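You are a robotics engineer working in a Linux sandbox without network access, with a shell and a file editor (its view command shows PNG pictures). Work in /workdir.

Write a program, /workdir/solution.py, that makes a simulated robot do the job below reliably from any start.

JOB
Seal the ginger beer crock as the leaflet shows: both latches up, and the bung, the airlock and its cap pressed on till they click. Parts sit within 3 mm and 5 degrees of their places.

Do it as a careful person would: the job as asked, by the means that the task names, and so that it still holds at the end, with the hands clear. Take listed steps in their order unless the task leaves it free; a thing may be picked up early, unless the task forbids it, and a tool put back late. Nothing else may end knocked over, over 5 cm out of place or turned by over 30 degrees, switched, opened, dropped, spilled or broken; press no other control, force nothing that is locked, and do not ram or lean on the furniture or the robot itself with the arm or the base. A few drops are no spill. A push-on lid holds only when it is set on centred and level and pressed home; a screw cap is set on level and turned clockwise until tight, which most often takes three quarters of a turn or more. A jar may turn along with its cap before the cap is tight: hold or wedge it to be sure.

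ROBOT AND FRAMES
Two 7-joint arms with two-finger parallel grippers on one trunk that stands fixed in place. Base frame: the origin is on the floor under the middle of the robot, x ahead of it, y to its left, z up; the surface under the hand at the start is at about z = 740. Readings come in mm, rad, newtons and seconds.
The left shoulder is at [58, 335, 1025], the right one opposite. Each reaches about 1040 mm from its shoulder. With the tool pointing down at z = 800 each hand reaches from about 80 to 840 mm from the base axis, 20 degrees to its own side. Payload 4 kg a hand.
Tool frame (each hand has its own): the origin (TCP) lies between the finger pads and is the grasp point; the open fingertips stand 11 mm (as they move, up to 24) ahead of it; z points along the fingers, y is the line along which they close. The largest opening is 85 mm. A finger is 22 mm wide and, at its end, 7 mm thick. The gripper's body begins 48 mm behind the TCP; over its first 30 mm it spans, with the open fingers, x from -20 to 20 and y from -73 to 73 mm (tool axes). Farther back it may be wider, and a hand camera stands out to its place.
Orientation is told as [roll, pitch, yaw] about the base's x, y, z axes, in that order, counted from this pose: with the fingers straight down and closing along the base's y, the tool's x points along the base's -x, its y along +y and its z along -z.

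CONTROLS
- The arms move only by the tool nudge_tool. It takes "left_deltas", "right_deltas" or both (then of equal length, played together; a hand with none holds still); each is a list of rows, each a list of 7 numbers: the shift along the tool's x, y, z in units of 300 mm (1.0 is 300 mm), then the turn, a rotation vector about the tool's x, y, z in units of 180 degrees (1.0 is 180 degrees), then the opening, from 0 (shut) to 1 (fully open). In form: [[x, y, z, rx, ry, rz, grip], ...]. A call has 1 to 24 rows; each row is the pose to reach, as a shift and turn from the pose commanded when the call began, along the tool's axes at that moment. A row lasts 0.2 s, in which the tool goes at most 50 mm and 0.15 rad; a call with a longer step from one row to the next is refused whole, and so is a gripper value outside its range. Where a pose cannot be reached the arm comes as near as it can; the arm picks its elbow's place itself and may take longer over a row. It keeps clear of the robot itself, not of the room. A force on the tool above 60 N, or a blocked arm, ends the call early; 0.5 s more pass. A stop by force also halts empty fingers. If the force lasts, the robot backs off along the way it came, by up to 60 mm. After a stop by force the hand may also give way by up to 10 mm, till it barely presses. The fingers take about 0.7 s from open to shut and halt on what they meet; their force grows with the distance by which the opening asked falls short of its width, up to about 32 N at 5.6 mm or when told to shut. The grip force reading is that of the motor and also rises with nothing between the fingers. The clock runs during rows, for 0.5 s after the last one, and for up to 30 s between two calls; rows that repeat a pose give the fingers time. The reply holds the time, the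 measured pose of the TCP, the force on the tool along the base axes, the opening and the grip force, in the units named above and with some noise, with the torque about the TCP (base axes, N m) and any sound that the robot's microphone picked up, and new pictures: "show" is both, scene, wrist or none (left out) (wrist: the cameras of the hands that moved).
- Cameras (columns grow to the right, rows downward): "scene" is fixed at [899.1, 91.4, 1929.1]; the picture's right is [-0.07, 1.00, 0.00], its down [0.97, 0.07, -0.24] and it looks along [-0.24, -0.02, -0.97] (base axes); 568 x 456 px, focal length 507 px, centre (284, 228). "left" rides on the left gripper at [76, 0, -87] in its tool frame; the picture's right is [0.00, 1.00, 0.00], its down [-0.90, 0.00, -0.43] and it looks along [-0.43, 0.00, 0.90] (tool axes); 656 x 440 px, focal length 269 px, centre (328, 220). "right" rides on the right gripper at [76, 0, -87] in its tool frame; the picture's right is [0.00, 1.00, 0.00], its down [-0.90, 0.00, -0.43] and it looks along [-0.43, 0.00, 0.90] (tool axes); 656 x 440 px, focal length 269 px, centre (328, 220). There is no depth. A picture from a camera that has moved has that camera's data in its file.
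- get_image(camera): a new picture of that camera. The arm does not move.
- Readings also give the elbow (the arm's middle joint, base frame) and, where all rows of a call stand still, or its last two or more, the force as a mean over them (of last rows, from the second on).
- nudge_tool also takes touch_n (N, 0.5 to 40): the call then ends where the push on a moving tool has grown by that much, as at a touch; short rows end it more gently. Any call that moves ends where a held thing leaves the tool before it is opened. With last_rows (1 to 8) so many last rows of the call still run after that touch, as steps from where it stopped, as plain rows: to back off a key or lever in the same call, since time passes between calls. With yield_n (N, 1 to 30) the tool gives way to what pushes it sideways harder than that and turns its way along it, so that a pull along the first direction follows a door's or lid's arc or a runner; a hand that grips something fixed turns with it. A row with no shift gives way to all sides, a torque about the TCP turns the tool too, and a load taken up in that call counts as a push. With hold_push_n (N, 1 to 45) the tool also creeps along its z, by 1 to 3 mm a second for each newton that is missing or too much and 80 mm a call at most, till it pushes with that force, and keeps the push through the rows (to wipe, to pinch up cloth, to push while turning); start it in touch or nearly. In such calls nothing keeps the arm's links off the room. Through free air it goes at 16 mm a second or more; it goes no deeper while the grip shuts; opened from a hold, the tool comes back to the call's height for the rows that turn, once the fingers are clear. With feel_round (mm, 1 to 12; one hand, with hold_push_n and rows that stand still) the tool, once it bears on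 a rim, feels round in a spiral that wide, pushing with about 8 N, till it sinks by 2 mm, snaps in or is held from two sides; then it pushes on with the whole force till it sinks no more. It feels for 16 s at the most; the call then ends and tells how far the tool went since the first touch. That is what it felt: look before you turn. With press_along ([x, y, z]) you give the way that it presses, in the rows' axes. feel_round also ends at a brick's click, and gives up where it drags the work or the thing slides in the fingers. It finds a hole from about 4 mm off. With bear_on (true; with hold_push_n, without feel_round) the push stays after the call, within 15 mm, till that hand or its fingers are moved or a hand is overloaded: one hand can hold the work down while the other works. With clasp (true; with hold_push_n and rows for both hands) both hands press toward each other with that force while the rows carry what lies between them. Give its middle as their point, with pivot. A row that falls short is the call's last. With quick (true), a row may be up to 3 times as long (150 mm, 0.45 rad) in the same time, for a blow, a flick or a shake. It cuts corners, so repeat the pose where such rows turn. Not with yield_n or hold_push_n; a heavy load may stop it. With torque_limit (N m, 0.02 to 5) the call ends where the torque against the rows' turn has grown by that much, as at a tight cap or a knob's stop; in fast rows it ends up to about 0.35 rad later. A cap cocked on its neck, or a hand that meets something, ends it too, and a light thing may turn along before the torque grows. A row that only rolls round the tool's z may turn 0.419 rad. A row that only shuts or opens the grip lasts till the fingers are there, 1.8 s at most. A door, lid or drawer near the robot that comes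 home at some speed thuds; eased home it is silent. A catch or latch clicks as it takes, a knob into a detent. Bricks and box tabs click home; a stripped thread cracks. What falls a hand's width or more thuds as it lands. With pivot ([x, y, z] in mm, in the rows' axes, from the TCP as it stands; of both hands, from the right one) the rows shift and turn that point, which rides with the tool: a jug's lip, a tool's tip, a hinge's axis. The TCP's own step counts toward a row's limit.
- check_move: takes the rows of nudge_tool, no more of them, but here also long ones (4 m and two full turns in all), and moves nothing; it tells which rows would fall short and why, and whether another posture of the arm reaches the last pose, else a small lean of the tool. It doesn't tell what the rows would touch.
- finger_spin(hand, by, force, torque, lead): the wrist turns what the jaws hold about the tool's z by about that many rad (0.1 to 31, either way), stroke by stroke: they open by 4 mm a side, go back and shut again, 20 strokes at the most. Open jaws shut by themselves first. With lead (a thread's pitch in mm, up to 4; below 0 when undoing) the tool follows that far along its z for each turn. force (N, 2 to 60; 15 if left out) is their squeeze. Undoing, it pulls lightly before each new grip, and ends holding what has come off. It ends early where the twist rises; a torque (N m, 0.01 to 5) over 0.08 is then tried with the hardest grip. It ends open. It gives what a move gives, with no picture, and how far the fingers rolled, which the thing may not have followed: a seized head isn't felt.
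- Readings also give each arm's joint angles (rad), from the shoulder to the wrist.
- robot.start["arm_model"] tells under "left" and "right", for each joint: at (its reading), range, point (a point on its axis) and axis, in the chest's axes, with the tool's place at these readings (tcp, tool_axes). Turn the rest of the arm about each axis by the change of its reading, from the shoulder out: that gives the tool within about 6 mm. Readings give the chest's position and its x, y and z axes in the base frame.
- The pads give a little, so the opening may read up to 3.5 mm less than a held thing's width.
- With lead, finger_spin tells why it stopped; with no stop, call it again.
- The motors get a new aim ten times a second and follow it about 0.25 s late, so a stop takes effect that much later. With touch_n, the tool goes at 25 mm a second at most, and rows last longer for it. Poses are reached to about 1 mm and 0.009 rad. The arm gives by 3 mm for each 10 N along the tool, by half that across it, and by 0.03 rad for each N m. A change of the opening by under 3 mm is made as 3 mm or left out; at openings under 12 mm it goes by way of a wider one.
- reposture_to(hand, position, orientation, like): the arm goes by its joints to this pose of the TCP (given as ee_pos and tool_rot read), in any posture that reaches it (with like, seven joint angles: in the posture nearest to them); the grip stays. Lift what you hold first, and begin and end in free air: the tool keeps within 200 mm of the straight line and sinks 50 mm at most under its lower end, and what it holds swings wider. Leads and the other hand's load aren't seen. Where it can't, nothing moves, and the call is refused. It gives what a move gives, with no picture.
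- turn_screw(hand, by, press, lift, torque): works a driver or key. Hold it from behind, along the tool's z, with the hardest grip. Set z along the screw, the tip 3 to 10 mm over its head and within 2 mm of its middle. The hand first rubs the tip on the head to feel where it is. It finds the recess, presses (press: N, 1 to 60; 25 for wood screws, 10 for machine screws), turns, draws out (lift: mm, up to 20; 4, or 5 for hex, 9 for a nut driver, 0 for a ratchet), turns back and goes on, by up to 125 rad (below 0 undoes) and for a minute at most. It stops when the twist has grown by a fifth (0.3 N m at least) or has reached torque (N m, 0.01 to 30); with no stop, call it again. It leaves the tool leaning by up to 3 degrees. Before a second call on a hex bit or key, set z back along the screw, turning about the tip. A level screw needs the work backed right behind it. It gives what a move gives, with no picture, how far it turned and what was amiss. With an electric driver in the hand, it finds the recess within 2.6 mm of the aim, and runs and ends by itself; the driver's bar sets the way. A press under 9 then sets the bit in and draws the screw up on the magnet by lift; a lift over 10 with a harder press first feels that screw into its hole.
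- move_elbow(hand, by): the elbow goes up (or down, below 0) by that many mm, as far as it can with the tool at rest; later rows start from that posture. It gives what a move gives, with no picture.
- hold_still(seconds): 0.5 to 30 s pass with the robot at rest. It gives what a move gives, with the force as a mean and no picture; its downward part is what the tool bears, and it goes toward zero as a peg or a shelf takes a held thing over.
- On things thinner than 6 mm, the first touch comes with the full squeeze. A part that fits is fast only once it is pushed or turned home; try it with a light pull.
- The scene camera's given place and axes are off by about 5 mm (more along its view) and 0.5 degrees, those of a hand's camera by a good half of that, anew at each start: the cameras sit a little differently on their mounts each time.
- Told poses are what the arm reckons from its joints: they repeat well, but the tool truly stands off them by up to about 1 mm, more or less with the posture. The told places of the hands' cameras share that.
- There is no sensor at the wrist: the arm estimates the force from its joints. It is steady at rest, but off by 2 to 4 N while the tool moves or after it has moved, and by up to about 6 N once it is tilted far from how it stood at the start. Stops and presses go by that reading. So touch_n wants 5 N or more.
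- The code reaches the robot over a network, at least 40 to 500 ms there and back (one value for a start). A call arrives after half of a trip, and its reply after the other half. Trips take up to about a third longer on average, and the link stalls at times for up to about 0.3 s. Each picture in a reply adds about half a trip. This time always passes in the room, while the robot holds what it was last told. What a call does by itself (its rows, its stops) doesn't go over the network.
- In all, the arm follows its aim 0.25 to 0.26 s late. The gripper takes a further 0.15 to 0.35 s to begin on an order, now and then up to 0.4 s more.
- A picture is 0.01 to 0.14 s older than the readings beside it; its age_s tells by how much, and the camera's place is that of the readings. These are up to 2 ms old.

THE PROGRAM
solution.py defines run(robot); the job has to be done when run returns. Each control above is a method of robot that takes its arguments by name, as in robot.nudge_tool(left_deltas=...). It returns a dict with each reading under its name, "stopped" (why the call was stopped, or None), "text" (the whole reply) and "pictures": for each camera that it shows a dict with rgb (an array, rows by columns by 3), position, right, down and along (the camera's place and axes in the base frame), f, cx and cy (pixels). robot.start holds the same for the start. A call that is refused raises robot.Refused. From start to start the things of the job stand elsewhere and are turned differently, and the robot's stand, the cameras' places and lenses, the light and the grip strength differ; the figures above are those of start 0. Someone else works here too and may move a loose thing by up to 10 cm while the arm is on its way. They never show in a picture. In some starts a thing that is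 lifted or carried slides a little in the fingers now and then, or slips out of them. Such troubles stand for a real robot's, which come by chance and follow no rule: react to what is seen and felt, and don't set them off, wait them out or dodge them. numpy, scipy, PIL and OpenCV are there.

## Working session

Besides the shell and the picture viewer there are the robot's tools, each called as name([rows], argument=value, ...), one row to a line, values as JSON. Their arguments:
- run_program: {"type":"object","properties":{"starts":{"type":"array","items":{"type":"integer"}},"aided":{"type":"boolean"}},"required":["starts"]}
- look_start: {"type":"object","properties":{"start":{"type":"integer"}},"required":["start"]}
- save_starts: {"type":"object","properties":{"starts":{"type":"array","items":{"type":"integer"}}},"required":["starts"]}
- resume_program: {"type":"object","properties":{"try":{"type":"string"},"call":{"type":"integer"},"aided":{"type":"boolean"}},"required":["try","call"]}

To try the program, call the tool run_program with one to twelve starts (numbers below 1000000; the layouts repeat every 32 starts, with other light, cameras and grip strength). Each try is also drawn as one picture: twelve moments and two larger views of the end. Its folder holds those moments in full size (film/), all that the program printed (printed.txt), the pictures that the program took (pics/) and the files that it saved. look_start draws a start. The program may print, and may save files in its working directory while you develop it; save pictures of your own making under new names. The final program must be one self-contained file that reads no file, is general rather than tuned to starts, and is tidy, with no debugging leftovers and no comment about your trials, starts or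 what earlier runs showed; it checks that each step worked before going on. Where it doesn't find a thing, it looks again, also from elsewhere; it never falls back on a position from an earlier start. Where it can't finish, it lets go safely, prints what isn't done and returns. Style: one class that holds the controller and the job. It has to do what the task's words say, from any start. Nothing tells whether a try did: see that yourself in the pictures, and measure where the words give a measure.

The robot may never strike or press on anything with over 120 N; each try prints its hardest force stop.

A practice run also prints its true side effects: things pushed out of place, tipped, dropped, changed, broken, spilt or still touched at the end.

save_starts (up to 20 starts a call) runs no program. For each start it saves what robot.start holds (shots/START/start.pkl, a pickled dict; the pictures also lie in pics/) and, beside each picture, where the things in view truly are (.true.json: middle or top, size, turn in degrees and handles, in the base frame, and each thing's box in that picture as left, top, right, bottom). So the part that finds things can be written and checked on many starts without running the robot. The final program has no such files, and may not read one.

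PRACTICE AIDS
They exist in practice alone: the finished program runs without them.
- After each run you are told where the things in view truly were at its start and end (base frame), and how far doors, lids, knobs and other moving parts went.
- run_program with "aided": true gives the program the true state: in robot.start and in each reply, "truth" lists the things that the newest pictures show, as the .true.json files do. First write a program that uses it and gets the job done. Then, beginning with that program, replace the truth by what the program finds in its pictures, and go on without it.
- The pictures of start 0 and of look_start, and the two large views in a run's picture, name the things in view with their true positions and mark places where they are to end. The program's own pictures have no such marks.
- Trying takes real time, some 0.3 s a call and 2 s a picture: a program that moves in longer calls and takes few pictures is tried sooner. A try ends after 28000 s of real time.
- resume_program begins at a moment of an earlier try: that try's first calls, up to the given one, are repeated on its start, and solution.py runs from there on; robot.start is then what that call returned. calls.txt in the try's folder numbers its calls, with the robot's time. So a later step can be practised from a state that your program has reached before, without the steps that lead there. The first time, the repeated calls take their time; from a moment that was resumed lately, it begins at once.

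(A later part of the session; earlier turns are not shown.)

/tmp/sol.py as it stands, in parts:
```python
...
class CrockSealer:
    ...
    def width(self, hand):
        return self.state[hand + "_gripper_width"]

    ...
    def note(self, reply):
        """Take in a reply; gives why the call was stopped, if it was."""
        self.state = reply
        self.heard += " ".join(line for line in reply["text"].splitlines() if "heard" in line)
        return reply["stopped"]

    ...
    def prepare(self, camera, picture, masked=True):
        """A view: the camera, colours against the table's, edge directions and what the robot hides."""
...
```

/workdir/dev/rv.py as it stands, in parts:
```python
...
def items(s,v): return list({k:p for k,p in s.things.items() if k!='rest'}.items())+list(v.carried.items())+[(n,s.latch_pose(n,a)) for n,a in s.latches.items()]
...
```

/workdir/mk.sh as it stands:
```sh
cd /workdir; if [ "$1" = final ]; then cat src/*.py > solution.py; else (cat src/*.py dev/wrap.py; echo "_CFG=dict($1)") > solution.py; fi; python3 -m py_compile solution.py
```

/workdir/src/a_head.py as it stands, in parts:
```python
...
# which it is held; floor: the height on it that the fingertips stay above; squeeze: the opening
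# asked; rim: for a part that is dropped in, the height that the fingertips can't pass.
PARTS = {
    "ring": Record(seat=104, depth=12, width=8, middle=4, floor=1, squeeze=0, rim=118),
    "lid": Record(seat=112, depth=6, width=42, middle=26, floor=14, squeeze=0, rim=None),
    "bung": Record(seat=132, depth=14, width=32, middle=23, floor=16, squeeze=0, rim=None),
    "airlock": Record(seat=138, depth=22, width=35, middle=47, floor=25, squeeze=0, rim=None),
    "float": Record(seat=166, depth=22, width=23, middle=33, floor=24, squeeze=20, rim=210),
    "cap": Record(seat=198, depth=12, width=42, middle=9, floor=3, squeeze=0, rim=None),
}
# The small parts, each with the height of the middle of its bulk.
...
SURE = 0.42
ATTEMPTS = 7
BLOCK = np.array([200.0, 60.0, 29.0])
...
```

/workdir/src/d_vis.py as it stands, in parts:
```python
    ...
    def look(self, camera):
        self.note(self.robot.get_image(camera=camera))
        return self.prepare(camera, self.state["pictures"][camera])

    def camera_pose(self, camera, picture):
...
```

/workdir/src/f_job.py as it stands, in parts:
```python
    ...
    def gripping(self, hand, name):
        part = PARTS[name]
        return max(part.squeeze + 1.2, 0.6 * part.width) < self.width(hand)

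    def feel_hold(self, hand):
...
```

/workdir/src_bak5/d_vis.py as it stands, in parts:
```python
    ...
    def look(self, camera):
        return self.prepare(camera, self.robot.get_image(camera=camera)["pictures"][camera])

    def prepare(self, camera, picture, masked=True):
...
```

```bash
cd /workdir && cat > /tmp/e1.py <<'E'
from dev.ed import *
rep('''# asked; rim: for a part that is dropped in, the height that the fingertips can't pass.
PARTS = {
    "ring": Record(seat=104, depth=12, width=8, middle=4, floor=1, squeeze=0, rim=118),
    "lid": Record(seat=112, depth=6, width=42, middle=26, floor=14, squeeze=0, rim=None),
    "bung": Record(seat=132, depth=14, width=32, middle=23, floor=16, squeeze=0, rim=None),
    "airlock": Record(seat=138, depth=22, width=35, middle=47, floor=25, squeeze=0, rim=None),
    "float": Record(seat=166, depth=22, width=23, middle=33, floor=24, squeeze=20, rim=210),
    "cap": Record(seat=198, depth=12, width=42, middle=9, floor=3, squeeze=0, rim=None),
}''','''# asked; least: the least opening at which it is still held; rim: for a part that is dropped in, the
# height that the fingertips can't pass.
PARTS = {
    "ring": Record(seat=104, depth=12, width=8, middle=4, floor=1, squeeze=0, least=4.5, rim=118),
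    "lid": Record(seat=112, depth=6, width=42, middle=26, floor=14, squeeze=0, least=26, rim=None),
    "bung": Record(seat=132, depth=14, width=32, middle=23, floor=16, squeeze=0, least=19, rim=None),
    "airlock": Record(seat=138, depth=22, width=35, middle=47, floor=25, squeeze=0, least=27, rim=None),
    "float": Record(seat=166, depth=22, width=23, middle=33, floor=24, squeeze=20, least=21.2, rim=210),
    "cap": Record(seat=198, depth=12, width=42, middle=9, floor=3, squeeze=0, least=26, rim=None),
}''')
rep('''        part = PARTS[name]
        return max(part.squeeze + 1.2, 0.6 * part.width) < self.width(hand)
''','''        return self.width(hand) > PARTS[name].least
''')
rep('ATTEMPTS = 7','ATTEMPTS = 9')
E
PYTHONPATH=. python3 /tmp/e1.py && sh mk.sh "" && cat src/b_kin.py
```

```text
    # ------------------------------------------------------------------ kinematics

    def read_arm(self, hand):
        model = self.robot.start["arm_model"][hand]
        chest = shift(*self.robot.start["chest position"])
        chest[:3, :3] = np.transpose(self.robot.start["chest axes"])
        links, last = [], np.eye(4)
        for point, axis, angle in zip(model["point"], model["axis"], model["at"]):
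            upright = Rotation.align_vectors([axis], [UP])[0].as_rotvec()
            frame = chest @ pose_of(point, upright)
            links.append(inv(last) @ frame @ turn(2, -angle))
            last = frame
        tool = pose_of(model["tcp"], Rotation.from_matrix(np.transpose(model["tool_axes"])).as_rotvec())
        arm = Record(links=links, flange=inv(last) @ chest @ tool, range=np.array(model["range"]))
        frames = self.frames(arm, np.zeros(7))
        heights = frames[[1, 3, 5, 7], 2, 3]
        arm.shoulder = np.append(frames[0, :2, 3], heights[0])
        arm.lengths = np.diff(heights)
        arm.signs = np.sign(frames[:7, 1, 2] + frames[:7, 2, 2])
        arm.stretched = frames[7, :3, :3]
        arm.side = np.sign(arm.shoulder[1])
        return arm

    @staticmethod
    def frames(arm, angles):
        """The poses of the seven joints and of the tool."""
        poses = [np.eye(4)]
        for i, link in enumerate(arm.links):
            poses.append(poses[-1] @ link @ turn(2, angles[..., i]))
        return np.stack(poses[1:] + [poses[-1] @ arm.flange], -3)

    def postures(self, hand, tools):
        """Rough joint angles for tool poses, for a fan of elbow places and both wrist flips."""
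        arm = self.arms[hand]
        upper, lower, tail = arm.lengths
        tools = tools[..., None, :, :]
        reach = tools[..., :3, 3] - tail * tools[..., :3, 2] - arm.shoulder
        span = norm(reach, axis=-1, keepdims=True)
        ahead = reach / span
        above = unit(UP - ahead * ahead[..., 2:])
        swivel = np.radians(np.arange(-60, 61, 12.0))[:, None]
        along = np.clip((upper ** 2 - lower ** 2 + span ** 2) / (2 * span), -upper, upper)
        elbow = along * ahead + np.sqrt(upper ** 2 - along ** 2) * (
            np.cos(swivel) * above + np.sin(swivel) * np.cross(ahead, above))
        angles, basis = [], np.eye(3)
        for link, way in ((elbow, np.where(elbow[..., 0] < 0, -1, 1)), (reach - elbow, 1)):
            x, y, z = np.einsum("...ji,...j->i...", basis, unit(link))
            angles += [np.arctan2(way * y, way * x), way * np.arccos(z.clip(-1, 1))]
            basis = basis @ (turn(2, angles[-2]) @ turn(1, angles[-1]))[..., :3, :3]
        wrist = basis.swapaxes(-1, -2) @ tools[..., :3, :3] @ arm.stretched.T
        flips = [np.stack(angles + [np.arctan2(flip * wrist[..., 1, 2], flip * wrist[..., 0, 2]),
                                    flip * np.arccos(wrist[..., 2, 2].clip(-1, 1)),
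                                    np.arctan2(flip * wrist[..., 2, 1], -flip * wrist[..., 2, 0])], -1)
                 for flip in (1, -1)]
        return np.concatenate(flips, -2) * arm.signs

    def polish(self, hand, angles, tool):
        """The exact joint angles for a tool pose that lie nearest to the given ones."""
        for _ in range(15):
            frames = self.frames(self.arms[hand], angles)
            axes, points = frames[:7, :3, 2], frames[:7, :3, 3]
            jacobian = np.vstack([np.cross(axes, frames[7, :3, 3] - points).T / 1000, axes.T])
            error = np.append((tool - frames[7])[:3, 3] / 1000, step_of(tool @ inv(frames[7]))[1])
            angles = angles + jacobian.T @ np.linalg.solve(jacobian @ jacobian.T + 1e-4 * np.eye(6), error)
        return angles

    # ------------------------------------------------------------------ the room

    @staticmethod
    def hand_balls(opening):
        """Balls (x, y, z, radius) that cover the gripper and its cameras, in the tool frame."""
        half, tip = opening / 2, fingertip(opening)
        side = [(5.5, half + 3, tip - 5.5, 5.5), (-5.5, half + 3, tip - 5.5, 5.5),
                (0, half + 3, tip - 19, 11), (0, half + 9, tip - 42, 16),
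                (0, half / 2 + 31, tip - 66, 21), (0, 36, -78, 26), (60, 25, -165, 28)]
        middle = [(0, 0, -76, 27), (0, 0, -105, 42), (0, 0, -145, 45), (0, 0, -195, 47),
                  (0, 0, -250, 47), (82, 0, -97, 26), (52, 0, -108, 13), (-42, 0, -110, 20)]
        return np.vstack([side, np.multiply(side, [1, -1, 1, 1]), middle])

    @staticmethod
    def part_balls(name):
        """Balls that roughly cover a part, in its own frame."""
        if name in ("ring", "lid"):
            return np.array([(70 * np.cos(a), 70 * np.sin(a), 5, 10) for a in round_angles(12)])
        return np.array([(0, 0, height, radius) for radius, _, low, high in STACKS[name]
                         for height in (low + 4, high - 4)])

    @staticmethod
    def carry(pose, balls):
        centres = apply(pose, balls[:, :3])
        return np.concatenate([centres, np.broadcast_to(balls[:, 3:], centres.shape[:-1] + (1,))], -1)

    @staticmethod
    def link_balls(frames):
        """Balls that cover an arm from the shoulder to the wrist."""
        blend = np.array([[.5, .5, 0], [.25, .75, 0], [0, 1, 0], [0, .7, .3], [0, .35, .65], [0, 0, 1]])
        centres = blend @ frames[..., 1:6:2, :3, 3]
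        radii = np.broadcast_to([54.0, 54, 68, 52, 50, 58], centres.shape[:-1])
        return np.concatenate([centres, radii[..., None]], -1)

    def body(self, hand, angles):
        """Balls that cover an arm, its hand and what that holds."""
        frames = self.frames(self.arms[hand], angles)
        balls, held = self.hand_balls(max(self.opening[hand], self.width(hand))), self.held[hand]
        if held:
            balls = np.vstack([balls, self.carry(held.pose, self.part_balls(held.name))])
        return np.concatenate([self.link_balls(frames), self.carry(frames[..., 7, :, :], balls)], -2)

    def latch_pose(self, name, angle):
        """The pose of a latch's pivot: y along the hinge and z along the lever."""
        pivot = turn(2, np.pi * LATCHES.index(name)) @ shift(LATCH.radius, 0, LATCH.height)
        return self.things["crock"] @ pivot @ turn(1, angle)

    @staticmethod
    def shape(name, pose):
        """A thing's solids: (pose of the middle, half sizes, bore). A box has no bore."""
        if name in BOXES:
            return [(pose @ shift(z=size[2] / 2), size / 2, None) for size in BOXES[name]]
        if name == "leaflet":
            board = pose @ turn(0, -BOARD.lean) @ shift(0, 40, BOARD.length / 2)
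            return [(board, np.array([BOARD.width / 2 + 8, 46, BOARD.length / 2 + 8]), None)]
        if name in LATCHES:
            return [(pose @ shift(-6, 0, 29), np.array([14.0, 14, 33]), None)]
        return [(pose @ shift(z=(low + high) / 2), np.array([radius, (high - low) / 2]), bore)
                for radius, bore, low, high in STACKS[name]]

    def solids(self, skip=()):
        poses = dict(self.things, **{name: self.latch_pose(name, angle) for name, angle in self.latches.items()})
        return [solid for name, pose in poses.items() if name not in skip for solid in self.shape(name, pose)]

    @staticmethod
    def distances(points, solids):
        """The distances of points from each solid."""
        distances = []
        for pose, half, bore in solids:
            local = np.abs(apply(inv(pose), points))
            if bore is not None:
                local = np.stack([np.hypot(local[..., 0], local[..., 1]), local[..., 2]], -1)
            distances.append(norm(hinge(local - half), axis=-1))
        return distances

    def gaps(self, hand, balls, skip=(), other=None):
        """The least distance from a set of balls to each obstacle.

        The walls aren't seen, so the arms keep to the width that the robot and the things take up.
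        """
        centres, radii = balls[..., :3], balls[..., 3]
        spans = [(pose[1, 3], 113 if name in ("rest", "lid") else 60)
                 for name, pose in self.things.items()]
        low = min([self.free_y[0]] + [y - size for y, size in spans])
        high = max([self.free_y[1]] + [y + size for y, size in spans])
        floor = TABLE if self.surveyed else TABLE + BOARD.length * np.cos(BOARD.lean)
        gaps = [centres[..., 2] - floor, centres[..., 1] - low + 20, high + 20 - centres[..., 1],
                centres[..., 0] + 90] + self.distances(centres, self.solids(skip))
        for arm in self.arms.values():
            gaps.append(norm((centres - arm.shoulder)[..., :2], axis=-1) - 65
                        + hinge(centres[..., 2] - arm.shoulder[2]))
        if other is None:
            other = self.joints(self.other(hand))
        large = self.body(self.other(hand), other)
        large = large[large[:, 3] > 15]
        squared = (centres ** 2).sum(-1)[..., None] - 2 * centres @ large[:, :3].T + (large[:, :3] ** 2).sum(-1)
        gaps.append((np.sqrt(hinge(squared)) - large[:, 3]).min(-1) - 15)
        return np.stack([(gap - radii).min(-1) for gap in gaps], -1)

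    # ------------------------------------------------------------------ planning

    def rate(self, hand, tools, opening, skip=()):
        """Rate sequences of tool poses (..., step, 4, 4) that are to be run without a change of posture.

        Gives each one's cost (infinite where it can't be done) and its joint angles at the first step.
        """
        arm, shape = self.arms[hand], tools.shape[:-3]
        tools = tools.reshape((-1,) + tools.shape[-3:])
        other = self.parked.get(self.other(hand))
        costs, starts = np.full(len(tools), np.inf), np.zeros((len(tools), 7))
        span = norm(tools[..., :3, 3] - arm.lengths[2] * tools[..., :3, 2] - arm.shoulder, axis=-1).max(1)
        spare = arm.lengths[:2].sum() - span
        live = np.flatnonzero(spare > 10)
        gaps = self.gaps(hand, self.carry(tools[live], self.hand_balls(opening)), skip, other).min(1)
        live, gaps = live[gaps.min(1) > 1], gaps[gaps.min(1) > 1]
        crowding = ((hinge(1 - gaps / 22) ** 2).sum(1) * 6 + hinge(1 - spare[live] / 45) ** 2 * 4
                    + hinge(-arm.side * tools[live, 0, 1, 3] - 150) / 30)

        angles = self.postures(hand, tools[live]).swapaxes(1, 2)
        margin = np.minimum(angles - arm.range[:, 0], arm.range[:, 1] - angles).min(2)
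        bend = np.abs(angles[..., 5]).min(2)
        smooth = np.abs(np.diff(angles, axis=2, prepend=angles[:, :, :1])).max((2, 3)) < 1.2
        usable = smooth & (margin[..., ::2].min(-1) > 0.4) & (margin.min(-1) > 0.12) & (bend > 0.25)
        frames = self.frames(arm, angles[usable])
        gaps = self.gaps(hand, self.link_balls(frames), skip, other).min(1)
        strain = np.full(usable.shape, np.inf)
        strain[usable] = (np.where(gaps.min(1) > 15, 0, np.inf) + (hinge(1 - gaps / 50) ** 2).sum(1) * 3
                          + (hinge(0.7 - margin[usable][:, [0, 2, 4, 6]]) ** 2).sum(1) * 6
                          + hinge(0.3 - margin[usable][:, 5]) * 8 + hinge(0.6 - bend[usable]) * 3
                          + np.abs(angles[usable][:, 0, [0, 2]]).sum(1) * 0.3)
        costs[live] = crowding + strain.min(1)
        starts[live] = angles[np.arange(len(live)), strain.argmin(1), 0]
        return costs.reshape(shape), starts.reshape(shape + (7,))

    @staticmethod
    def effort(start, goal):
        change = np.abs(goal - start)
        return 0.5 * change.max(-1) + 0.15 * change.sum(-1)

    def choose(self, hand, tools, extra=0.0, opening=None, skip=()):
        """The best of several sequences of tool poses, or None if none can be done."""
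        costs, starts = self.rate(hand, tools, self.opening[hand] if opening is None else opening, skip)
        costs = costs + extra + self.effort(self.joints(hand), starts)
        best = np.unravel_index(costs.argmin(), costs.shape)
        if np.isfinite(costs[best]):
            return Record(hand=hand, cost=costs[best], index=best, tools=tools[best], angles=starts[best])
        return None

    def route(self, hand, goal):
        """Postures that lead to the goal by straight joint moves, clear of everything."""
        arm, start = self.arms[hand], self.joints(hand)
        ends = self.gaps(hand, self.body(hand, np.array([start, goal])))

        def clear(angles):
            distances = [np.abs(angles - end).max(-1)[:, None] for end in (start, goal)]
            need = np.minimum(np.minimum(*(gap - 3 + 40 * hinge(far - 0.1)
                                           for gap, far in zip(ends, distances))), 25)
            return (self.gaps(hand, self.body(hand, angles)) > need).all(-1)

        def passable(a, b):
            return clear(np.linspace(a, b, int(np.abs(b - a).max() / 0.03) + 2)).all()

        if passable(start, goal):
            return [goal]
        for spread in (0.15, 0.3, 0.5, 0.8):
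            nodes = start + self.random.uniform(-0.1, 1.1, (500, 1)) * (goal - start)
            nodes = nodes + self.random.normal(0, spread, nodes.shape)
            nodes = nodes.clip(arm.range[:, 0] + 0.3, arm.range[:, 1] - 0.3)
            nodes = np.vstack([start, goal, nodes[clear(nodes)][:70]])
            lengths = self.effort(nodes[:, None], nodes[None]) + 0.25
            checked = set()
            for _ in range(250):
                total, before = dijkstra(lengths, indices=1, return_predecessors=True)
                if not np.isfinite(total[0]):
                    break
                path = [0]
                while path[-1] != 1:
                    path.append(before[path[-1]])
                for a, b in set(zip(path, path[1:])) - checked:
                    if not passable(nodes[a], nodes[b]):
                        lengths[a, b] = lengths[b, a] = 0
                        break
                    checked.add((a, b))
                else:
                    return list(nodes[path[1:]])
        raise InterruptedError(f"no clear way for the {hand} arm")
```

run_program(starts=[96,97,98,99,100,101,102,103,104,105,106,107], aided=true)

```text
start 96: the program ran to its end; ended at 0 s after 1 calls; force stops 0; side effects: none; picture: runs/038_start96/film.png
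truly, at the start (base frame, mm): stoneware crock middle [687.0, 41.0, 799.0], turned -57.0 degrees; sealing ring middle [643.0, 501.0, 756.0], turned 60.0 degrees; crock lid middle [629.0, -319.0, 757.0], turned 106.0 degrees; airlock float middle [616.0, 301.0, 787.0], turned 104.0 degrees; rubber bung middle [664.0, 313.0, 783.0], turned 104.0 degrees; airlock middle [487.0, 98.0, 757.0], turned 45.0 degrees; airlock cap middle [572.0, 290.0, 776.0], turned 104.0 degrees; left crock latch middle [620.0, 146.0, 821.0], turned to 100.0 degrees (shut 0.0, open 100.0); wooden parts block middle [591.0, 295.0, 754.0], turned 104.0 degrees; leaflet middle [308.0, 71.0, 873.0], turned 91.0 degrees; right crock latch middle [754.0, -64.0, 821.0], turned to 100.0 degrees (shut 0.0, open 100.0); wooden cross rest middle [643.0, 501.0, 746.0], turned 60.0 degrees
truly, at the end (base frame, mm): stoneware crock middle [687.0, 41.0, 799.0], turned -57.0 degrees; sealing ring middle [643.0, 501.0, 756.0], turned 60.0 degrees; crock lid middle [629.0, -319.0, 757.0], turned 106.0 degrees; airlock float middle [616.0, 301.0, 787.0], turned 104.0 degrees; rubber bung middle [664.0, 313.0, 783.0], turned 104.0 degrees; airlock middle [487.0, 98.0, 757.0], turned 45.0 degrees; airlock cap middle [572.0, 290.0, 776.0], turned 104.0 degrees; left crock latch middle [620.0, 146.0, 821.0], turned to 100.0 degrees (shut 0.0, open 100.0); wooden parts block middle [591.0, 295.0, 754.0], turned 104.0 degrees; leaflet middle [308.0, 71.0, 873.0], turned 91.0 degrees; right crock latch middle [754.0, -64.0, 821.0], turned to 100.0 degrees (shut 0.0, open 100.0); wooden cross rest middle [643.0, 501.0, 746.0], turned 60.0 degrees
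truly, parts that move: left crock latch turns from 0 (shut) to 100 (open) degrees: 100 at the start, 100 to 100 on the way, 100 at the end; right crock latch turns from 0 (shut) to 100 (open) degrees: 100 at the start, 100 to 100 on the way, 100 at the end
CRASH KeyError: 'left_joint angles'

start 97: the program ran to its end; ended at 1 s after 1 calls; force stops 0; side effects: none; picture: runs/038_start97/film.png
truly, at the start (base frame, mm): stoneware crock middle [603.0, 56.0, 799.0], turned -2.0 degrees; sealing ring middle [687.0, -477.0, 756.0], turned -74.0 degrees; crock lid middle [609.0, 299.0, 757.0], turned -131.0 degrees; airlock float middle [771.0, -270.0, 787.0], turned -82.0 degrees; rubber bung middle [721.0, -278.0, 783.0], turned -82.0 degrees; airlock middle [699.0, -92.0, 757.0], turned 22.0 degrees; airlock cap middle [815.0, -264.0, 776.0], turned -82.0 degrees; left crock latch middle [478.0, 60.0, 821.0], turned to 100.0 degrees (shut 0.0, open 100.0); right crock latch middle [728.0, 52.0, 821.0], turned to 100.0 degrees (shut 0.0, open 100.0); wooden cross rest middle [687.0, -477.0, 746.0], turned -74.0 degrees; wooden parts block middle [795.0, -267.0, 754.0], turned -82.0 degrees
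truly, at the end (base frame, mm): stoneware crock middle [603.0, 56.0, 799.0], turned -2.0 degrees; sealing ring middle [687.0, -477.0, 756.0], turned -74.0 degrees; crock lid middle [609.0, 299.0, 757.0], turned -131.0 degrees; airlock float middle [771.0, -270.0, 787.0], turned -82.0 degrees; rubber bung middle [721.0, -278.0, 783.0], turned -82.0 degrees; airlock middle [699.0, -92.0, 757.0], turned 22.0 degrees; airlock cap middle [815.0, -264.0, 776.0], turned -82.0 degrees; left crock latch middle [478.0, 60.0, 821.0], turned to 100.0 degrees (shut 0.0, open 100.0); right crock latch middle [728.0, 52.0, 821.0], turned to 100.0 degrees (shut 0.0, open 100.0); wooden cross rest middle [687.0, -477.0, 746.0], turned -74.0 degrees; wooden parts block middle [795.0, -267.0, 754.0], turned -82.0 degrees
truly, parts that move: left crock latch turns from 0 (shut) to 100 (open) degrees: 100 at the start, 100 to 100 on the way, 100 at the end; right crock latch turns from 0 (shut) to 100 (open) degrees: 100 at the start, 100 to 100 on the way, 100 at the end
CRASH KeyError: 'left_joint angles'

start 98: the program ran to its end; ended at 0 s after 1 calls; force stops 0; side effects: none; picture: runs/038_start98/film.png
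truly, at the start (base frame, mm): stoneware crock middle [599.0, 51.0, 799.0], turned 33.0 degrees; sealing ring middle [761.0, -387.0, 756.0], turned -96.0 degrees; crock lid middle [619.0, 324.0, 757.0], turned -152.0 degrees; airlock float middle [630.0, -140.0, 787.0], turned -93.0 degrees; rubber bung middle [580.0, -137.0, 783.0], turned -93.0 degrees; airlock middle [816.0, -2.0, 757.0], turned 39.0 degrees; airlock cap middle [675.0, -143.0, 776.0], turned -93.0 degrees; left crock latch middle [494.0, -17.0, 821.0], turned to 100.0 degrees (shut 0.0, open 100.0); right crock latch middle [704.0, 118.0, 821.0], turned to 100.0 degrees (shut 0.0, open 100.0); wooden parts block middle [655.0, -141.0, 754.0], turned -93.0 degrees
truly, at the end (base frame, mm): stoneware crock middle [599.0, 51.0, 799.0], turned 33.0 degrees; sealing ring middle [761.0, -387.0, 756.0], turned -96.0 degrees; crock lid middle [619.0, 324.0, 757.0], turned -152.0 degrees; airlock float middle [630.0, -140.0, 787.0], turned -93.0 degrees; rubber bung middle [580.0, -137.0, 783.0], turned -93.0 degrees; airlock middle [816.0, -2.0, 757.0], turned 39.0 degrees; airlock cap middle [675.0, -143.0, 776.0], turned -93.0 degrees; left crock latch middle [494.0, -17.0, 821.0], turned to 100.0 degrees (shut 0.0, open 100.0); right crock latch middle [704.0, 118.0, 821.0], turned to 100.0 degrees (shut 0.0, open 100.0); wooden parts block middle [655.0, -141.0, 754.0], turned -93.0 degrees
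truly, parts that move: left crock latch turns from 0 (shut) to 100 (open) degrees: 100 at the start, 100 to 100 on the way, 100 at the end; right crock latch turns from 0 (shut) to 100 (open) degrees: 100 at the start, 100 to 100 on the way, 100 at the end
CRASH KeyError: 'left_joint angles'

start 99: the program ran to its end; ended at 1 s after 1 calls; force stops 0; side effects: none; picture: runs/038_start99/film.png
truly, at the start (base frame, mm): stoneware crock middle [544.0, 28.0, 799.0], turned 144.0 degrees; sealing ring middle [602.0, -363.0, 756.0], turned -118.0 degrees; crock lid middle [696.0, 312.0, 757.0], turned -162.0 degrees; airlock float middle [677.0, -153.0, 787.0], turned -92.0 degrees; rubber bung middle [627.0, -151.0, 783.0], turned -92.0 degrees; airlock middle [837.0, -264.0, 757.0], turned -127.0 degrees; airlock cap middle [722.0, -154.0, 776.0], turned -92.0 degrees; right crock latch middle [443.0, 102.0, 821.0], turned to 100.0 degrees (shut 0.0, open 100.0); left crock latch middle [645.0, -45.0, 821.0], turned to 100.0 degrees (shut 0.0, open 100.0); wooden parts block middle [702.0, -154.0, 754.0], turned -92.0 degrees; wooden cross rest middle [602.0, -363.0, 746.0], turned -118.0 degrees
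truly, at the end (base frame, mm): stoneware crock middle [544.0, 28.0, 799.0], turned 144.0 degrees; sealing ring middle [602.0, -363.0, 756.0], turned -118.0 degrees; crock lid middle [696.0, 312.0, 757.0], turned -162.0 degrees; airlock float middle [677.0, -153.0, 787.0], turned -92.0 degrees; rubber bung middle [627.0, -151.0, 783.0], turned -92.0 degrees; airlock middle [837.0, -264.0, 757.0], turned -127.0 degrees; airlock cap middle [722.0, -154.0, 776.0], turned -92.0 degrees; right crock latch middle [443.0, 102.0, 821.0], turned to 100.0 degrees (shut 0.0, open 100.0); left crock latch middle [645.0, -45.0, 821.0], turned to 100.0 degrees (shut 0.0, open 100.0); wooden parts block middle [702.0, -154.0, 754.0], turned -92.0 degrees; wooden cross rest middle [602.0, -363.0, 746.0], turned -118.0 degrees
truly, parts that move: right crock latch turns from 0 (shut) to 100 (open) degrees: 100 at the start, 100 to 100 on the way, 100 at the end; left crock latch turns from 0 (shut) to 100 (open) degrees: 100 at the start, 100 to 100 on the way, 100 at the end
CRASH KeyError: 'left_joint angles'

start 100: the program ran to its end; ended at 1 s after 1 calls; force stops 0; side effects: none; picture: runs/038_start100/film.png
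truly, at the start (base frame, mm): stoneware crock middle [578.0, 25.0, 799.0], turned -146.0 degrees; sealing ring middle [665.0, -329.0, 756.0], turned -99.0 degrees; crock lid middle [570.0, 271.0, 757.0], turned 168.0 degrees; airlock float middle [667.0, -153.0, 787.0], turned -94.0 degrees; rubber bung middle [617.0, -150.0, 783.0], turned -94.0 degrees; airlock middle [906.0, -283.0, 757.0], turned -92.0 degrees; airlock cap middle [712.0, -156.0, 776.0], turned -94.0 degrees; right crock latch middle [475.0, -44.0, 821.0], turned to 100.0 degrees (shut 0.0, open 100.0); wooden parts block middle [692.0, -155.0, 754.0], turned -94.0 degrees; wooden cross rest middle [665.0, -329.0, 746.0], turned -99.0 degrees; left crock latch middle [682.0, 94.0, 821.0], turned to 100.0 degrees (shut 0.0, open 100.0)
truly, at the end (base frame, mm): stoneware crock middle [578.0, 25.0, 799.0], turned -146.0 degrees; sealing ring middle [665.0, -329.0, 756.0], turned -99.0 degrees; crock lid middle [570.0, 271.0, 757.0], turned 168.0 degrees; airlock float middle [667.0, -153.0, 787.0], turned -94.0 degrees; rubber bung middle [617.0, -150.0, 783.0], turned -94.0 degrees; airlock middle [906.0, -283.0, 757.0], turned -92.0 degrees; airlock cap middle [712.0, -156.0, 776.0], turned -94.0 degrees; right crock latch middle [475.0, -44.0, 821.0], turned to 100.0 degrees (shut 0.0, open 100.0); wooden parts block middle [692.0, -155.0, 754.0], turned -94.0 degrees; wooden cross rest middle [665.0, -329.0, 746.0], turned -99.0 degrees; left crock latch middle [682.0, 94.0, 821.0], turned to 100.0 degrees (shut 0.0, open 100.0)
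truly, parts that move: right crock latch turns from 0 (shut) to 100 (open) degrees: 100 at the start, 100 to 100 on the way, 100 at the end; left crock latch turns from 0 (shut) to 100 (open) degrees: 100 at the start, 100 to 100 on the way, 100 at the end
CRASH KeyError: 'left_joint angles'

start 101: the program ran to its end; ended at 0 s after 1 calls; force stops 0; side effects: none; picture: runs/038_start101/film.png
truly, at the start (base frame, mm): stoneware crock middle [595.0, -16.0, 799.0], turned -104.0 degrees; sealing ring middle [699.0, 458.0, 756.0], turned 60.0 degrees; crock lid middle [674.0, -275.0, 757.0], turned -81.0 degrees; airlock float middle [705.0, 216.0, 787.0], turned 128.0 degrees; rubber bung middle [744.0, 247.0, 783.0], turned 128.0 degrees; airlock middle [523.0, 219.0, 757.0], turned -50.0 degrees; airlock cap middle [669.0, 189.0, 776.0], turned 128.0 degrees; right crock latch middle [565.0, -138.0, 821.0], turned to 100.0 degrees (shut 0.0, open 100.0); leaflet middle [347.0, 70.0, 873.0], turned 89.0 degrees; left crock latch middle [624.0, 105.0, 821.0], turned to 100.0 degrees (shut 0.0, open 100.0)
truly, at the end (base frame, mm): stoneware crock middle [595.0, -16.0, 799.0], turned -104.0 degrees; sealing ring middle [699.0, 458.0, 756.0], turned 60.0 degrees; crock lid middle [674.0, -275.0, 757.0], turned -81.0 degrees; airlock float middle [705.0, 216.0, 787.0], turned 128.0 degrees; rubber bung middle [744.0, 247.0, 783.0], turned 128.0 degrees; airlock middle [523.0, 219.0, 757.0], turned -50.0 degrees; airlock cap middle [669.0, 189.0, 776.0], turned 128.0 degrees; right crock latch middle [565.0, -138.0, 821.0], turned to 100.0 degrees (shut 0.0, open 100.0); leaflet middle [347.0, 70.0, 873.0], turned 89.0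 degrees; left crock latch middle [624.0, 105.0, 821.0], turned to 100.0 degrees (shut 0.0, open 100.0)
truly, parts that move: right crock latch turns from 0 (shut) to 100 (open) degrees: 100 at the start, 100 to 100 on the way, 100 at the end; left crock latch turns from 0 (shut) to 100 (open) degrees: 100 at the start, 100 to 100 on the way, 100 at the end
CRASH KeyError: 'left_joint angles'

start 102: the program ran to its end; ended at 0 s after 1 calls; force stops 0; side effects: none; picture: runs/038_start102/film.png
truly, at the start (base frame, mm): stoneware crock middle [589.0, 12.0, 799.0], turned 55.0 degrees; sealing ring middle [741.0, -394.0, 756.0], turned -101.0 degrees; crock lid middle [680.0, 353.0, 757.0], turned -46.0 degrees; airlock float middle [749.0, -198.0, 787.0], turned -106.0 degrees; rubber bung middle [701.0, -184.0, 783.0], turned -106.0 degrees; airlock middle [583.0, -198.0, 757.0], turned -49.0 degrees; airlock cap middle [792.0, -211.0, 776.0], turned -106.0 degrees; left crock latch middle [517.0, -90.0, 821.0], turned to 100.0 degrees (shut 0.0, open 100.0); right crock latch middle [661.0, 114.0, 821.0], turned to 100.0 degrees (shut 0.0, open 100.0); wooden parts block middle [773.0, -205.0, 754.0], turned -106.0 degrees; wooden cross rest middle [741.0, -394.0, 746.0], turned -101.0 degrees
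truly, at the end (base frame, mm): stoneware crock middle [589.0, 12.0, 799.0], turned 55.0 degrees; sealing ring middle [741.0, -394.0, 756.0], turned -101.0 degrees; crock lid middle [680.0, 353.0, 757.0], turned -46.0 degrees; airlock float middle [749.0, -198.0, 787.0], turned -106.0 degrees; rubber bung middle [701.0, -184.0, 783.0], turned -106.0 degrees; airlock middle [583.0, -198.0, 757.0], turned -49.0 degrees; airlock cap middle [792.0, -211.0, 776.0], turned -106.0 degrees; left crock latch middle [517.0, -90.0, 821.0], turned to 100.0 degrees (shut 0.0, open 100.0); right crock latch middle [661.0, 114.0, 821.0], turned to 100.0 degrees (shut 0.0, open 100.0); wooden parts block middle [773.0, -205.0, 754.0], turned -106.0 degrees; wooden cross rest middle [741.0, -394.0, 746.0], turned -101.0 degrees
truly, parts that move: left crock latch turns from 0 (shut) to 100 (open) degrees: 100 at the start, 100 to 100 on the way, 100 at the end; right crock latch turns from 0 (shut) to 100 (open) degrees: 100 at the start, 100 to 100 on the way, 100 at the end
CRASH KeyError: 'left_joint angles'

start 103: the program ran to its end; ended at 0 s after 1 calls; force stops 0; side effects: none; picture: runs/038_start103/film.png
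truly, at the start (base frame, mm): stoneware crock middle [544.0, -174.0, 799.0], turned 144.0 degrees; sealing ring middle [691.0, -556.0, 756.0], turned -104.0 degrees; crock lid middle [577.0, 176.0, 757.0], turned -18.0 degrees; airlock float middle [652.0, -348.0, 787.0], turned -92.0 degrees; rubber bung middle [602.0, -346.0, 783.0], turned -92.0 degrees; airlock middle [741.0, -227.0, 757.0], turned -126.0 degrees; airlock cap middle [697.0, -349.0, 776.0], turned -92.0 degrees; left crock latch middle [645.0, -246.0, 821.0], turned to 100.0 degrees (shut 0.0, open 100.0); right crock latch middle [442.0, -101.0, 821.0], turned to 100.0 degrees (shut 0.0, open 100.0); wooden parts block middle [677.0, -348.0, 754.0], turned -92.0 degrees; wooden cross rest middle [691.0, -556.0, 746.0], turned -104.0 degrees
truly, at the end (base frame, mm): stoneware crock middle [544.0, -174.0, 799.0], turned 144.0 degrees; sealing ring middle [691.0, -556.0, 756.0], turned -104.0 degrees; crock lid middle [577.0, 176.0, 757.0], turned -18.0 degrees; airlock float middle [652.0, -348.0, 787.0], turned -92.0 degrees; rubber bung middle [602.0, -346.0, 783.0], turned -92.0 degrees; airlock middle [741.0, -227.0, 757.0], turned -126.0 degrees; airlock cap middle [697.0, -349.0, 776.0], turned -92.0 degrees; left crock latch middle [645.0, -246.0, 821.0], turned to 100.0 degrees (shut 0.0, open 100.0); right crock latch middle [442.0, -101.0, 821.0], turned to 100.0 degrees (shut 0.0, open 100.0); wooden parts block middle [677.0, -348.0, 754.0], turned -92.0 degrees; wooden cross rest middle [691.0, -556.0, 746.0], turned -104.0 degrees
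truly, parts that move: left crock latch turns from 0 (shut) to 100 (open) degrees: 100 at the start, 100 to 100 on the way, 100 at the end; right crock latch turns from 0 (shut) to 100 (open) degrees: 100 at the start, 100 to 100 on the way, 100 at the end
CRASH KeyError: 'left_joint angles'

start 104: the program ran to its end; ended at 0 s after 1 calls; force stops 0; side effects: none; picture: runs/038_start104/film.png
truly, at the start (base frame, mm): stoneware crock middle [583.0, -132.0, 799.0], turned 82.0 degrees; sealing ring middle [737.0, -508.0, 756.0], turned -82.0 degrees; crock lid middle [637.0, 222.0, 757.0], turned 169.0 degrees; airlock float middle [721.0, -299.0, 787.0], turned -102.0 degrees; rubber bung middle [672.0, -289.0, 783.0], turned -102.0 degrees; airlock middle [773.0, -137.0, 757.0], turned -67.0 degrees; airlock cap middle [765.0, -308.0, 776.0], turned -102.0 degrees; right crock latch middle [600.0, -9.0, 821.0], turned to 100.0 degrees (shut 0.0, open 100.0); left crock latch middle [566.0, -256.0, 821.0], turned to 100.0 degrees (shut 0.0, open 100.0)
truly, at the end (base frame, mm): stoneware crock middle [583.0, -132.0, 799.0], turned 82.0 degrees; sealing ring middle [737.0, -508.0, 756.0], turned -82.0 degrees; crock lid middle [637.0, 222.0, 757.0], turned 169.0 degrees; airlock float middle [721.0, -299.0, 787.0], turned -102.0 degrees; rubber bung middle [672.0, -289.0, 783.0], turned -102.0 degrees; airlock middle [773.0, -137.0, 757.0], turned -67.0 degrees; airlock cap middle [765.0, -308.0, 776.0], turned -102.0 degrees; right crock latch middle [600.0, -9.0, 821.0], turned to 100.0 degrees (shut 0.0, open 100.0); left crock latch middle [566.0, -256.0, 821.0], turned to 100.0 degrees (shut 0.0, open 100.0)
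truly, parts that move: right crock latch turns from 0 (shut) to 100 (open) degrees: 100 at the start, 100 to 100 on the way, 100 at the end; left crock latch turns from 0 (shut) to 100 (open) degrees: 100 at the start, 100 to 100 on the way, 100 at the end
CRASH KeyError: 'left_joint angles'

start 105: the program ran to its end; ended at 0 s after 1 calls; force stops 0; side effects: none; picture: runs/038_start105/film.png
truly, at the start (base frame, mm): stoneware crock middle [659.0, 140.0, 799.0], turned 101.0 degrees; sealing ring middle [792.0, -237.0, 756.0], turned -99.0 degrees; crock lid middle [681.0, 459.0, 757.0], turned 71.0 degrees; airlock float middle [571.0, -43.0, 787.0], turned -89.0 degrees; rubber bung middle [521.0, -44.0, 783.0], turned -89.0 degrees; airlock middle [501.0, -164.0, 757.0], turned 137.0 degrees; airlock cap middle [616.0, -42.0, 776.0], turned -89.0 degrees; right crock latch middle [635.0, 262.0, 821.0], turned to 100.0 degrees (shut 0.0, open 100.0); wooden parts block middle [596.0, -43.0, 754.0], turned -89.0 degrees; left crock latch middle [684.0, 18.0, 821.0], turned to 100.0 degrees (shut 0.0, open 100.0)
truly, at the end (base frame, mm): stoneware crock middle [659.0, 140.0, 799.0], turned 101.0 degrees; sealing ring middle [792.0, -237.0, 756.0], turned -99.0 degrees; crock lid middle [681.0, 459.0, 757.0], turned 71.0 degrees; airlock float middle [571.0, -43.0, 787.0], turned -89.0 degrees; rubber bung middle [521.0, -44.0, 783.0], turned -89.0 degrees; airlock middle [501.0, -164.0, 757.0], turned 137.0 degrees; airlock cap middle [616.0, -42.0, 776.0], turned -89.0 degrees; right crock latch middle [635.0, 262.0, 821.0], turned to 100.0 degrees (shut 0.0, open 100.0); wooden parts block middle [596.0, -43.0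, 754.0], turned -89.0 degrees; left crock latch middle [684.0, 18.0, 821.0], turned to 100.0 degrees (shut 0.0, open 100.0)
truly, parts that move: right crock latch turns from 0 (shut) to 100 (open) degrees: 100 at the start, 100 to 100 on the way, 100 at the end; left crock latch turns from 0 (shut) to 100 (open) degrees: 100 at the start, 100 to 100 on the way, 100 at the end
CRASH KeyError: 'left_joint angles'

start 106: the program ran to its end; ended at 0 s after 1 calls; force stops 0; side effects: none; picture: runs/038_start106/film.png
truly, at the start (base frame, mm): stoneware crock middle [598.0, -37.0, 799.0], turned -15.0 degrees; sealing ring middle [558.0, -514.0, 756.0], turned -117.0 degrees; crock lid middle [592.0, 270.0, 757.0], turned -138.0 degrees; airlock float middle [628.0, -269.0, 787.0], turned -128.0 degrees; rubber bung middle [589.0, -238.0, 783.0], turned -128.0 degrees; airlock middle [707.0, -331.0, 783.0], turned -128.0 degrees; airlock cap middle [664.0, -297.0, 776.0], turned -128.0 degrees; left crock latch middle [478.0, -4.0, 821.0], turned to 100.0 degrees (shut 0.0, open 100.0)
truly, at the end (base frame, mm): stoneware crock middle [598.0, -37.0, 799.0], turned -15.0 degrees; sealing ring middle [558.0, -514.0, 756.0], turned -117.0 degrees; crock lid middle [592.0, 270.0, 757.0], turned -138.0 degrees; airlock float middle [628.0, -269.0, 787.0], turned -128.0 degrees; rubber bung middle [589.0, -238.0, 783.0], turned -128.0 degrees; airlock middle [707.0, -331.0, 783.0], turned -128.0 degrees; airlock cap middle [664.0, -297.0, 776.0], turned -128.0 degrees; left crock latch middle [478.0, -4.0, 821.0], turned to 100.0 degrees (shut 0.0, open 100.0)
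truly, parts that move: left crock latch turns from 0 (shut) to 100 (open) degrees: 100 at the start, 100 to 100 on the way, 100 at the end
CRASH KeyError: 'left_joint angles'

start 107: the program ran to its end; ended at 0 s after 1 calls; force stops 0; side effects: none; picture: runs/038_start107/film.png
truly, at the start (base frame, mm): stoneware crock middle [672.0, -64.0, 799.0], turned -80.0 degrees; sealing ring middle [751.0, -508.0, 756.0], turned -100.0 degrees; crock lid middle [624.0, 179.0, 757.0], turned -119.0 degrees; airlock float middle [824.0, -312.0, 787.0], turned -75.0 degrees; rubber bung middle [776.0, -325.0, 783.0], turned -75.0 degrees; airlock middle [648.0, -242.0, 757.0], turned -33.0 degrees; airlock cap middle [868.0, -301.0, 776.0], turned -75.0 degrees; left crock latch middle [651.0, 58.0, 821.0], turned to 100.0 degrees (shut 0.0, open 100.0); right crock latch middle [694.0, -187.0, 821.0], turned to 100.0 degrees (shut 0.0, open 100.0)
truly, at the end (base frame, mm): stoneware crock middle [672.0, -64.0, 799.0], turned -80.0 degrees; sealing ring middle [751.0, -508.0, 756.0], turned -100.0 degrees; crock lid middle [624.0, 179.0, 757.0], turned -119.0 degrees; airlock float middle [824.0, -312.0, 787.0], turned -75.0 degrees; rubber bung middle [776.0, -325.0, 783.0], turned -75.0 degrees; airlock middle [648.0, -242.0, 757.0], turned -33.0 degrees; airlock cap middle [868.0, -301.0, 776.0], turned -75.0 degrees; left crock latch middle [651.0, 58.0, 821.0], turned to 100.0 degrees (shut 0.0, open 100.0); right crock latch middle [694.0, -187.0, 821.0], turned to 100.0 degrees (shut 0.0, open 100.0)
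truly, parts that move: left crock latch turns from 0 (shut) to 100 (open) degrees: 100 at the start, 100 to 100 on the way, 100 at the end; right crock latch turns from 0 (shut) to 100 (open) degrees: 100 at the start, 100 to 100 on the way, 100 at the end
CRASH KeyError: 'left_joint angles'
```

```bash
cd /workdir && cat > solution.py <<'E'
import numpy as np
def run(robot):
    r=robot.nudge_tool(left_deltas=[[0,0,-.15*i,0,0,0,1] for i in (1,2)])
    print(r['left_ee_pos'],r['left_tool_rot'],r['t'])
    for i in range(2):
        g=robot.get_image(camera='left'); print({k:v for k,v in g.items() if k not in('pictures','truth')}, g['pictures']['left']['position'])
    r=robot.hold_still(seconds=.5); print(r['left_ee_pos'],r['left_tool_rot'],r['t'])
E
```

```text
(no output)
```

run_program(starts=[96], aided=true)

```text
start 96: the program ran to its end; ended at 3 s after 4 calls; force stops 0; side effects: none; picture: runs/039_start96/film.png
truly, at the start (base frame, mm): stoneware crock middle [687.0, 41.0, 799.0], turned -57.0 degrees; sealing ring middle [643.0, 501.0, 756.0], turned 60.0 degrees; crock lid middle [629.0, -319.0, 757.0], turned 106.0 degrees; airlock float middle [616.0, 301.0, 787.0], turned 104.0 degrees; rubber bung middle [664.0, 313.0, 783.0], turned 104.0 degrees; airlock middle [487.0, 98.0, 757.0], turned 45.0 degrees; airlock cap middle [572.0, 290.0, 776.0], turned 104.0 degrees; left crock latch middle [620.0, 146.0, 821.0], turned to 100.0 degrees (shut 0.0, open 100.0); wooden parts block middle [591.0, 295.0, 754.0], turned 104.0 degrees; leaflet middle [308.0, 71.0, 873.0], turned 91.0 degrees; right crock latch middle [754.0, -64.0, 821.0], turned to 100.0 degrees (shut 0.0, open 100.0); wooden cross rest middle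 [643.0, 501.0, 746.0], turned 60.0 degrees
truly, at the end (base frame, mm): stoneware crock middle [687.0, 41.0, 799.0], turned -57.0 degrees; sealing ring middle [643.0, 501.0, 756.0], turned 60.0 degrees; crock lid middle [629.0, -319.0, 757.0], turned 106.0 degrees; airlock float middle [616.0, 301.0, 787.0], turned 104.0 degrees; rubber bung middle [664.0, 313.0, 783.0], turned 104.0 degrees; airlock middle [487.0, 98.0, 757.0], turned 45.0 degrees; airlock cap middle [572.0, 290.0, 776.0], turned 104.0 degrees; left crock latch middle [620.0, 146.0, 821.0], turned to 100.0 degrees (shut 0.0, open 100.0); leaflet middle [308.0, 71.0, 873.0], turned 91.0 degrees; wooden parts block middle [591.0, 295.0, 754.0], turned 104.0 degrees; right crock latch middle [754.0, -64.0, 821.0], turned to 100.0 degrees (shut 0.0, open 100.0)
truly, parts that move: left crock latch turns from 0 (shut) to 100 (open) degrees: 100 at the start, 100 to 100 on the way, 100 at the end; right crock latch turns from 0 (shut) to 100 (open) degrees: 100 at the start, 100 to 100 on the way, 100 at the end
[489.4, 235.6, 1154.7] [-0.002, -0.002, -0.002] 1.1
{'stopped': None, 'text': 'taken', 'taken': ''} [ 414.1  237.  1241.7]
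{'stopped': None, 'text': 'taken', 'taken': ''} [ 414.1  237.  1241.6]
[489.4, 235.8, 1154.5] [-0.002, 0.0, 0.0] 3.0
```

```bash
cd /workdir && cat > /tmp/e1.py <<'E'
from dev.ed import *
rep('''        self.note(self.robot.get_image(camera=camera))
        return self.prepare(camera, self.state["pictures"][camera])
''','''        return self.prepare(camera, self.robot.get_image(camera=camera)["pictures"][camera])
''')
E
PYTHONPATH=. python3 /tmp/e1.py && sh mk.sh ""
```

```text
(no output)
```

run_program(starts=[96,97], aided=true)

```text
start 96: the program ran to its end; ended at 484 s after 285 calls; force stops 0; side effects: none; picture: runs/040_start96/film.png
truly, at the start (base frame, mm): stoneware crock middle [687.0, 41.0, 799.0], turned -57.0 degrees; sealing ring middle [643.0, 501.0, 756.0], turned 60.0 degrees; crock lid middle [629.0, -319.0, 757.0], turned 106.0 degrees; airlock float middle [616.0, 301.0, 787.0], turned 104.0 degrees; rubber bung middle [664.0, 313.0, 783.0], turned 104.0 degrees; airlock middle [487.0, 98.0, 757.0], turned 45.0 degrees; airlock cap middle [572.0, 290.0, 776.0], turned 104.0 degrees; left crock latch middle [620.0, 146.0, 821.0], turned to 100.0 degrees (shut 0.0, open 100.0); wooden parts block middle [591.0, 295.0, 754.0], turned 104.0 degrees; leaflet middle [308.0, 71.0, 873.0], turned 91.0 degrees; right crock latch middle [754.0, -64.0, 821.0], turned to 100.0 degrees (shut 0.0, open 100.0); wooden cross rest middle [643.0, 501.0, 746.0], turned 60.0 degrees
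truly, at the end (base frame, mm): stoneware crock middle [689.0, 39.0, 799.0], turned -58.0 degrees; crock lid middle [688.0, 41.0, 869.0], turned 150.0 degrees; airlock middle [689.0, 40.0, 914.0], turned -150.0 degrees; airlock cap middle [689.0, 40.0, 946.0], turned 44.0 degrees; leaflet middle [308.0, 71.0, 873.0], turned 91.0 degrees; left crock latch middle [642.0, 115.0, 859.0], turned to -0.0 degrees (shut 0.0, open 100.0); wooden parts block middle [591.0, 294.0, 754.0], turned 104.0 degrees
truly, parts that move: left crock latch turns from 0 (shut) to 100 (open) degrees: 100 at the start, -0 to 100 on the way, -0 at the end; right crock latch turns from 0 (shut) to 100 (open) degrees: 100 at the start, -0 to 100 on the way, -0 at the end
float: the float doesn't sit right
float: the float doesn't sit right
float: the float doesn't sit right
The crock is sealed.

start 97: the program ran to its end; ended at 428 s after 234 calls; force stops 0; side effects: none; picture: runs/040_start97/film.png
truly, at the start (base frame, mm): stoneware crock middle [603.0, 56.0, 799.0], turned -2.0 degrees; sealing ring middle [687.0, -477.0, 756.0], turned -74.0 degrees; crock lid middle [609.0, 299.0, 757.0], turned -131.0 degrees; airlock float middle [771.0, -270.0, 787.0], turned -82.0 degrees; rubber bung middle [721.0, -278.0, 783.0], turned -82.0 degrees; airlock middle [699.0, -92.0, 757.0], turned 22.0 degrees; airlock cap middle [815.0, -264.0, 776.0], turned -82.0 degrees; left crock latch middle [478.0, 60.0, 821.0], turned to 100.0 degrees (shut 0.0, open 100.0); right crock latch middle [728.0, 52.0, 821.0], turned to 100.0 degrees (shut 0.0, open 100.0); wooden cross rest middle [687.0, -477.0, 746.0], turned -74.0 degrees; wooden parts block middle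 [795.0, -267.0, 754.0], turned -82.0 degrees
truly, at the end (base frame, mm): stoneware crock middle [603.0, 56.0, 799.0], turned -1.0 degrees; sealing ring middle [602.0, 58.0, 848.0], turned 18.0 degrees; crock lid middle [604.0, 57.0, 869.0], turned -178.0 degrees; airlock float middle [604.0, 57.0, 925.0], turned -68.0 degrees; rubber bung middle [604.0, 57.0, 886.0], turned -48.0 degrees; airlock middle [604.0, 58.0, 914.0], turned -89.0 degrees; airlock cap middle [604.0, 58.0, 946.0], turned -52.0 degrees; left crock latch middle [514.0, 58.0, 859.0], turned to -0.0 degrees (shut 0.0, open 100.0)
truly, parts that move: left crock latch turns from 0 (shut) to 100 (open) degrees: 100 at the start, -0 to 100 on the way, -0 at the end; right crock latch turns from 0 (shut) to 100 (open) degrees: 100 at the start, -0 to 100 on the way, -0 at the end
airlock: the airlock isn't where it was
The crock is sealed.
```

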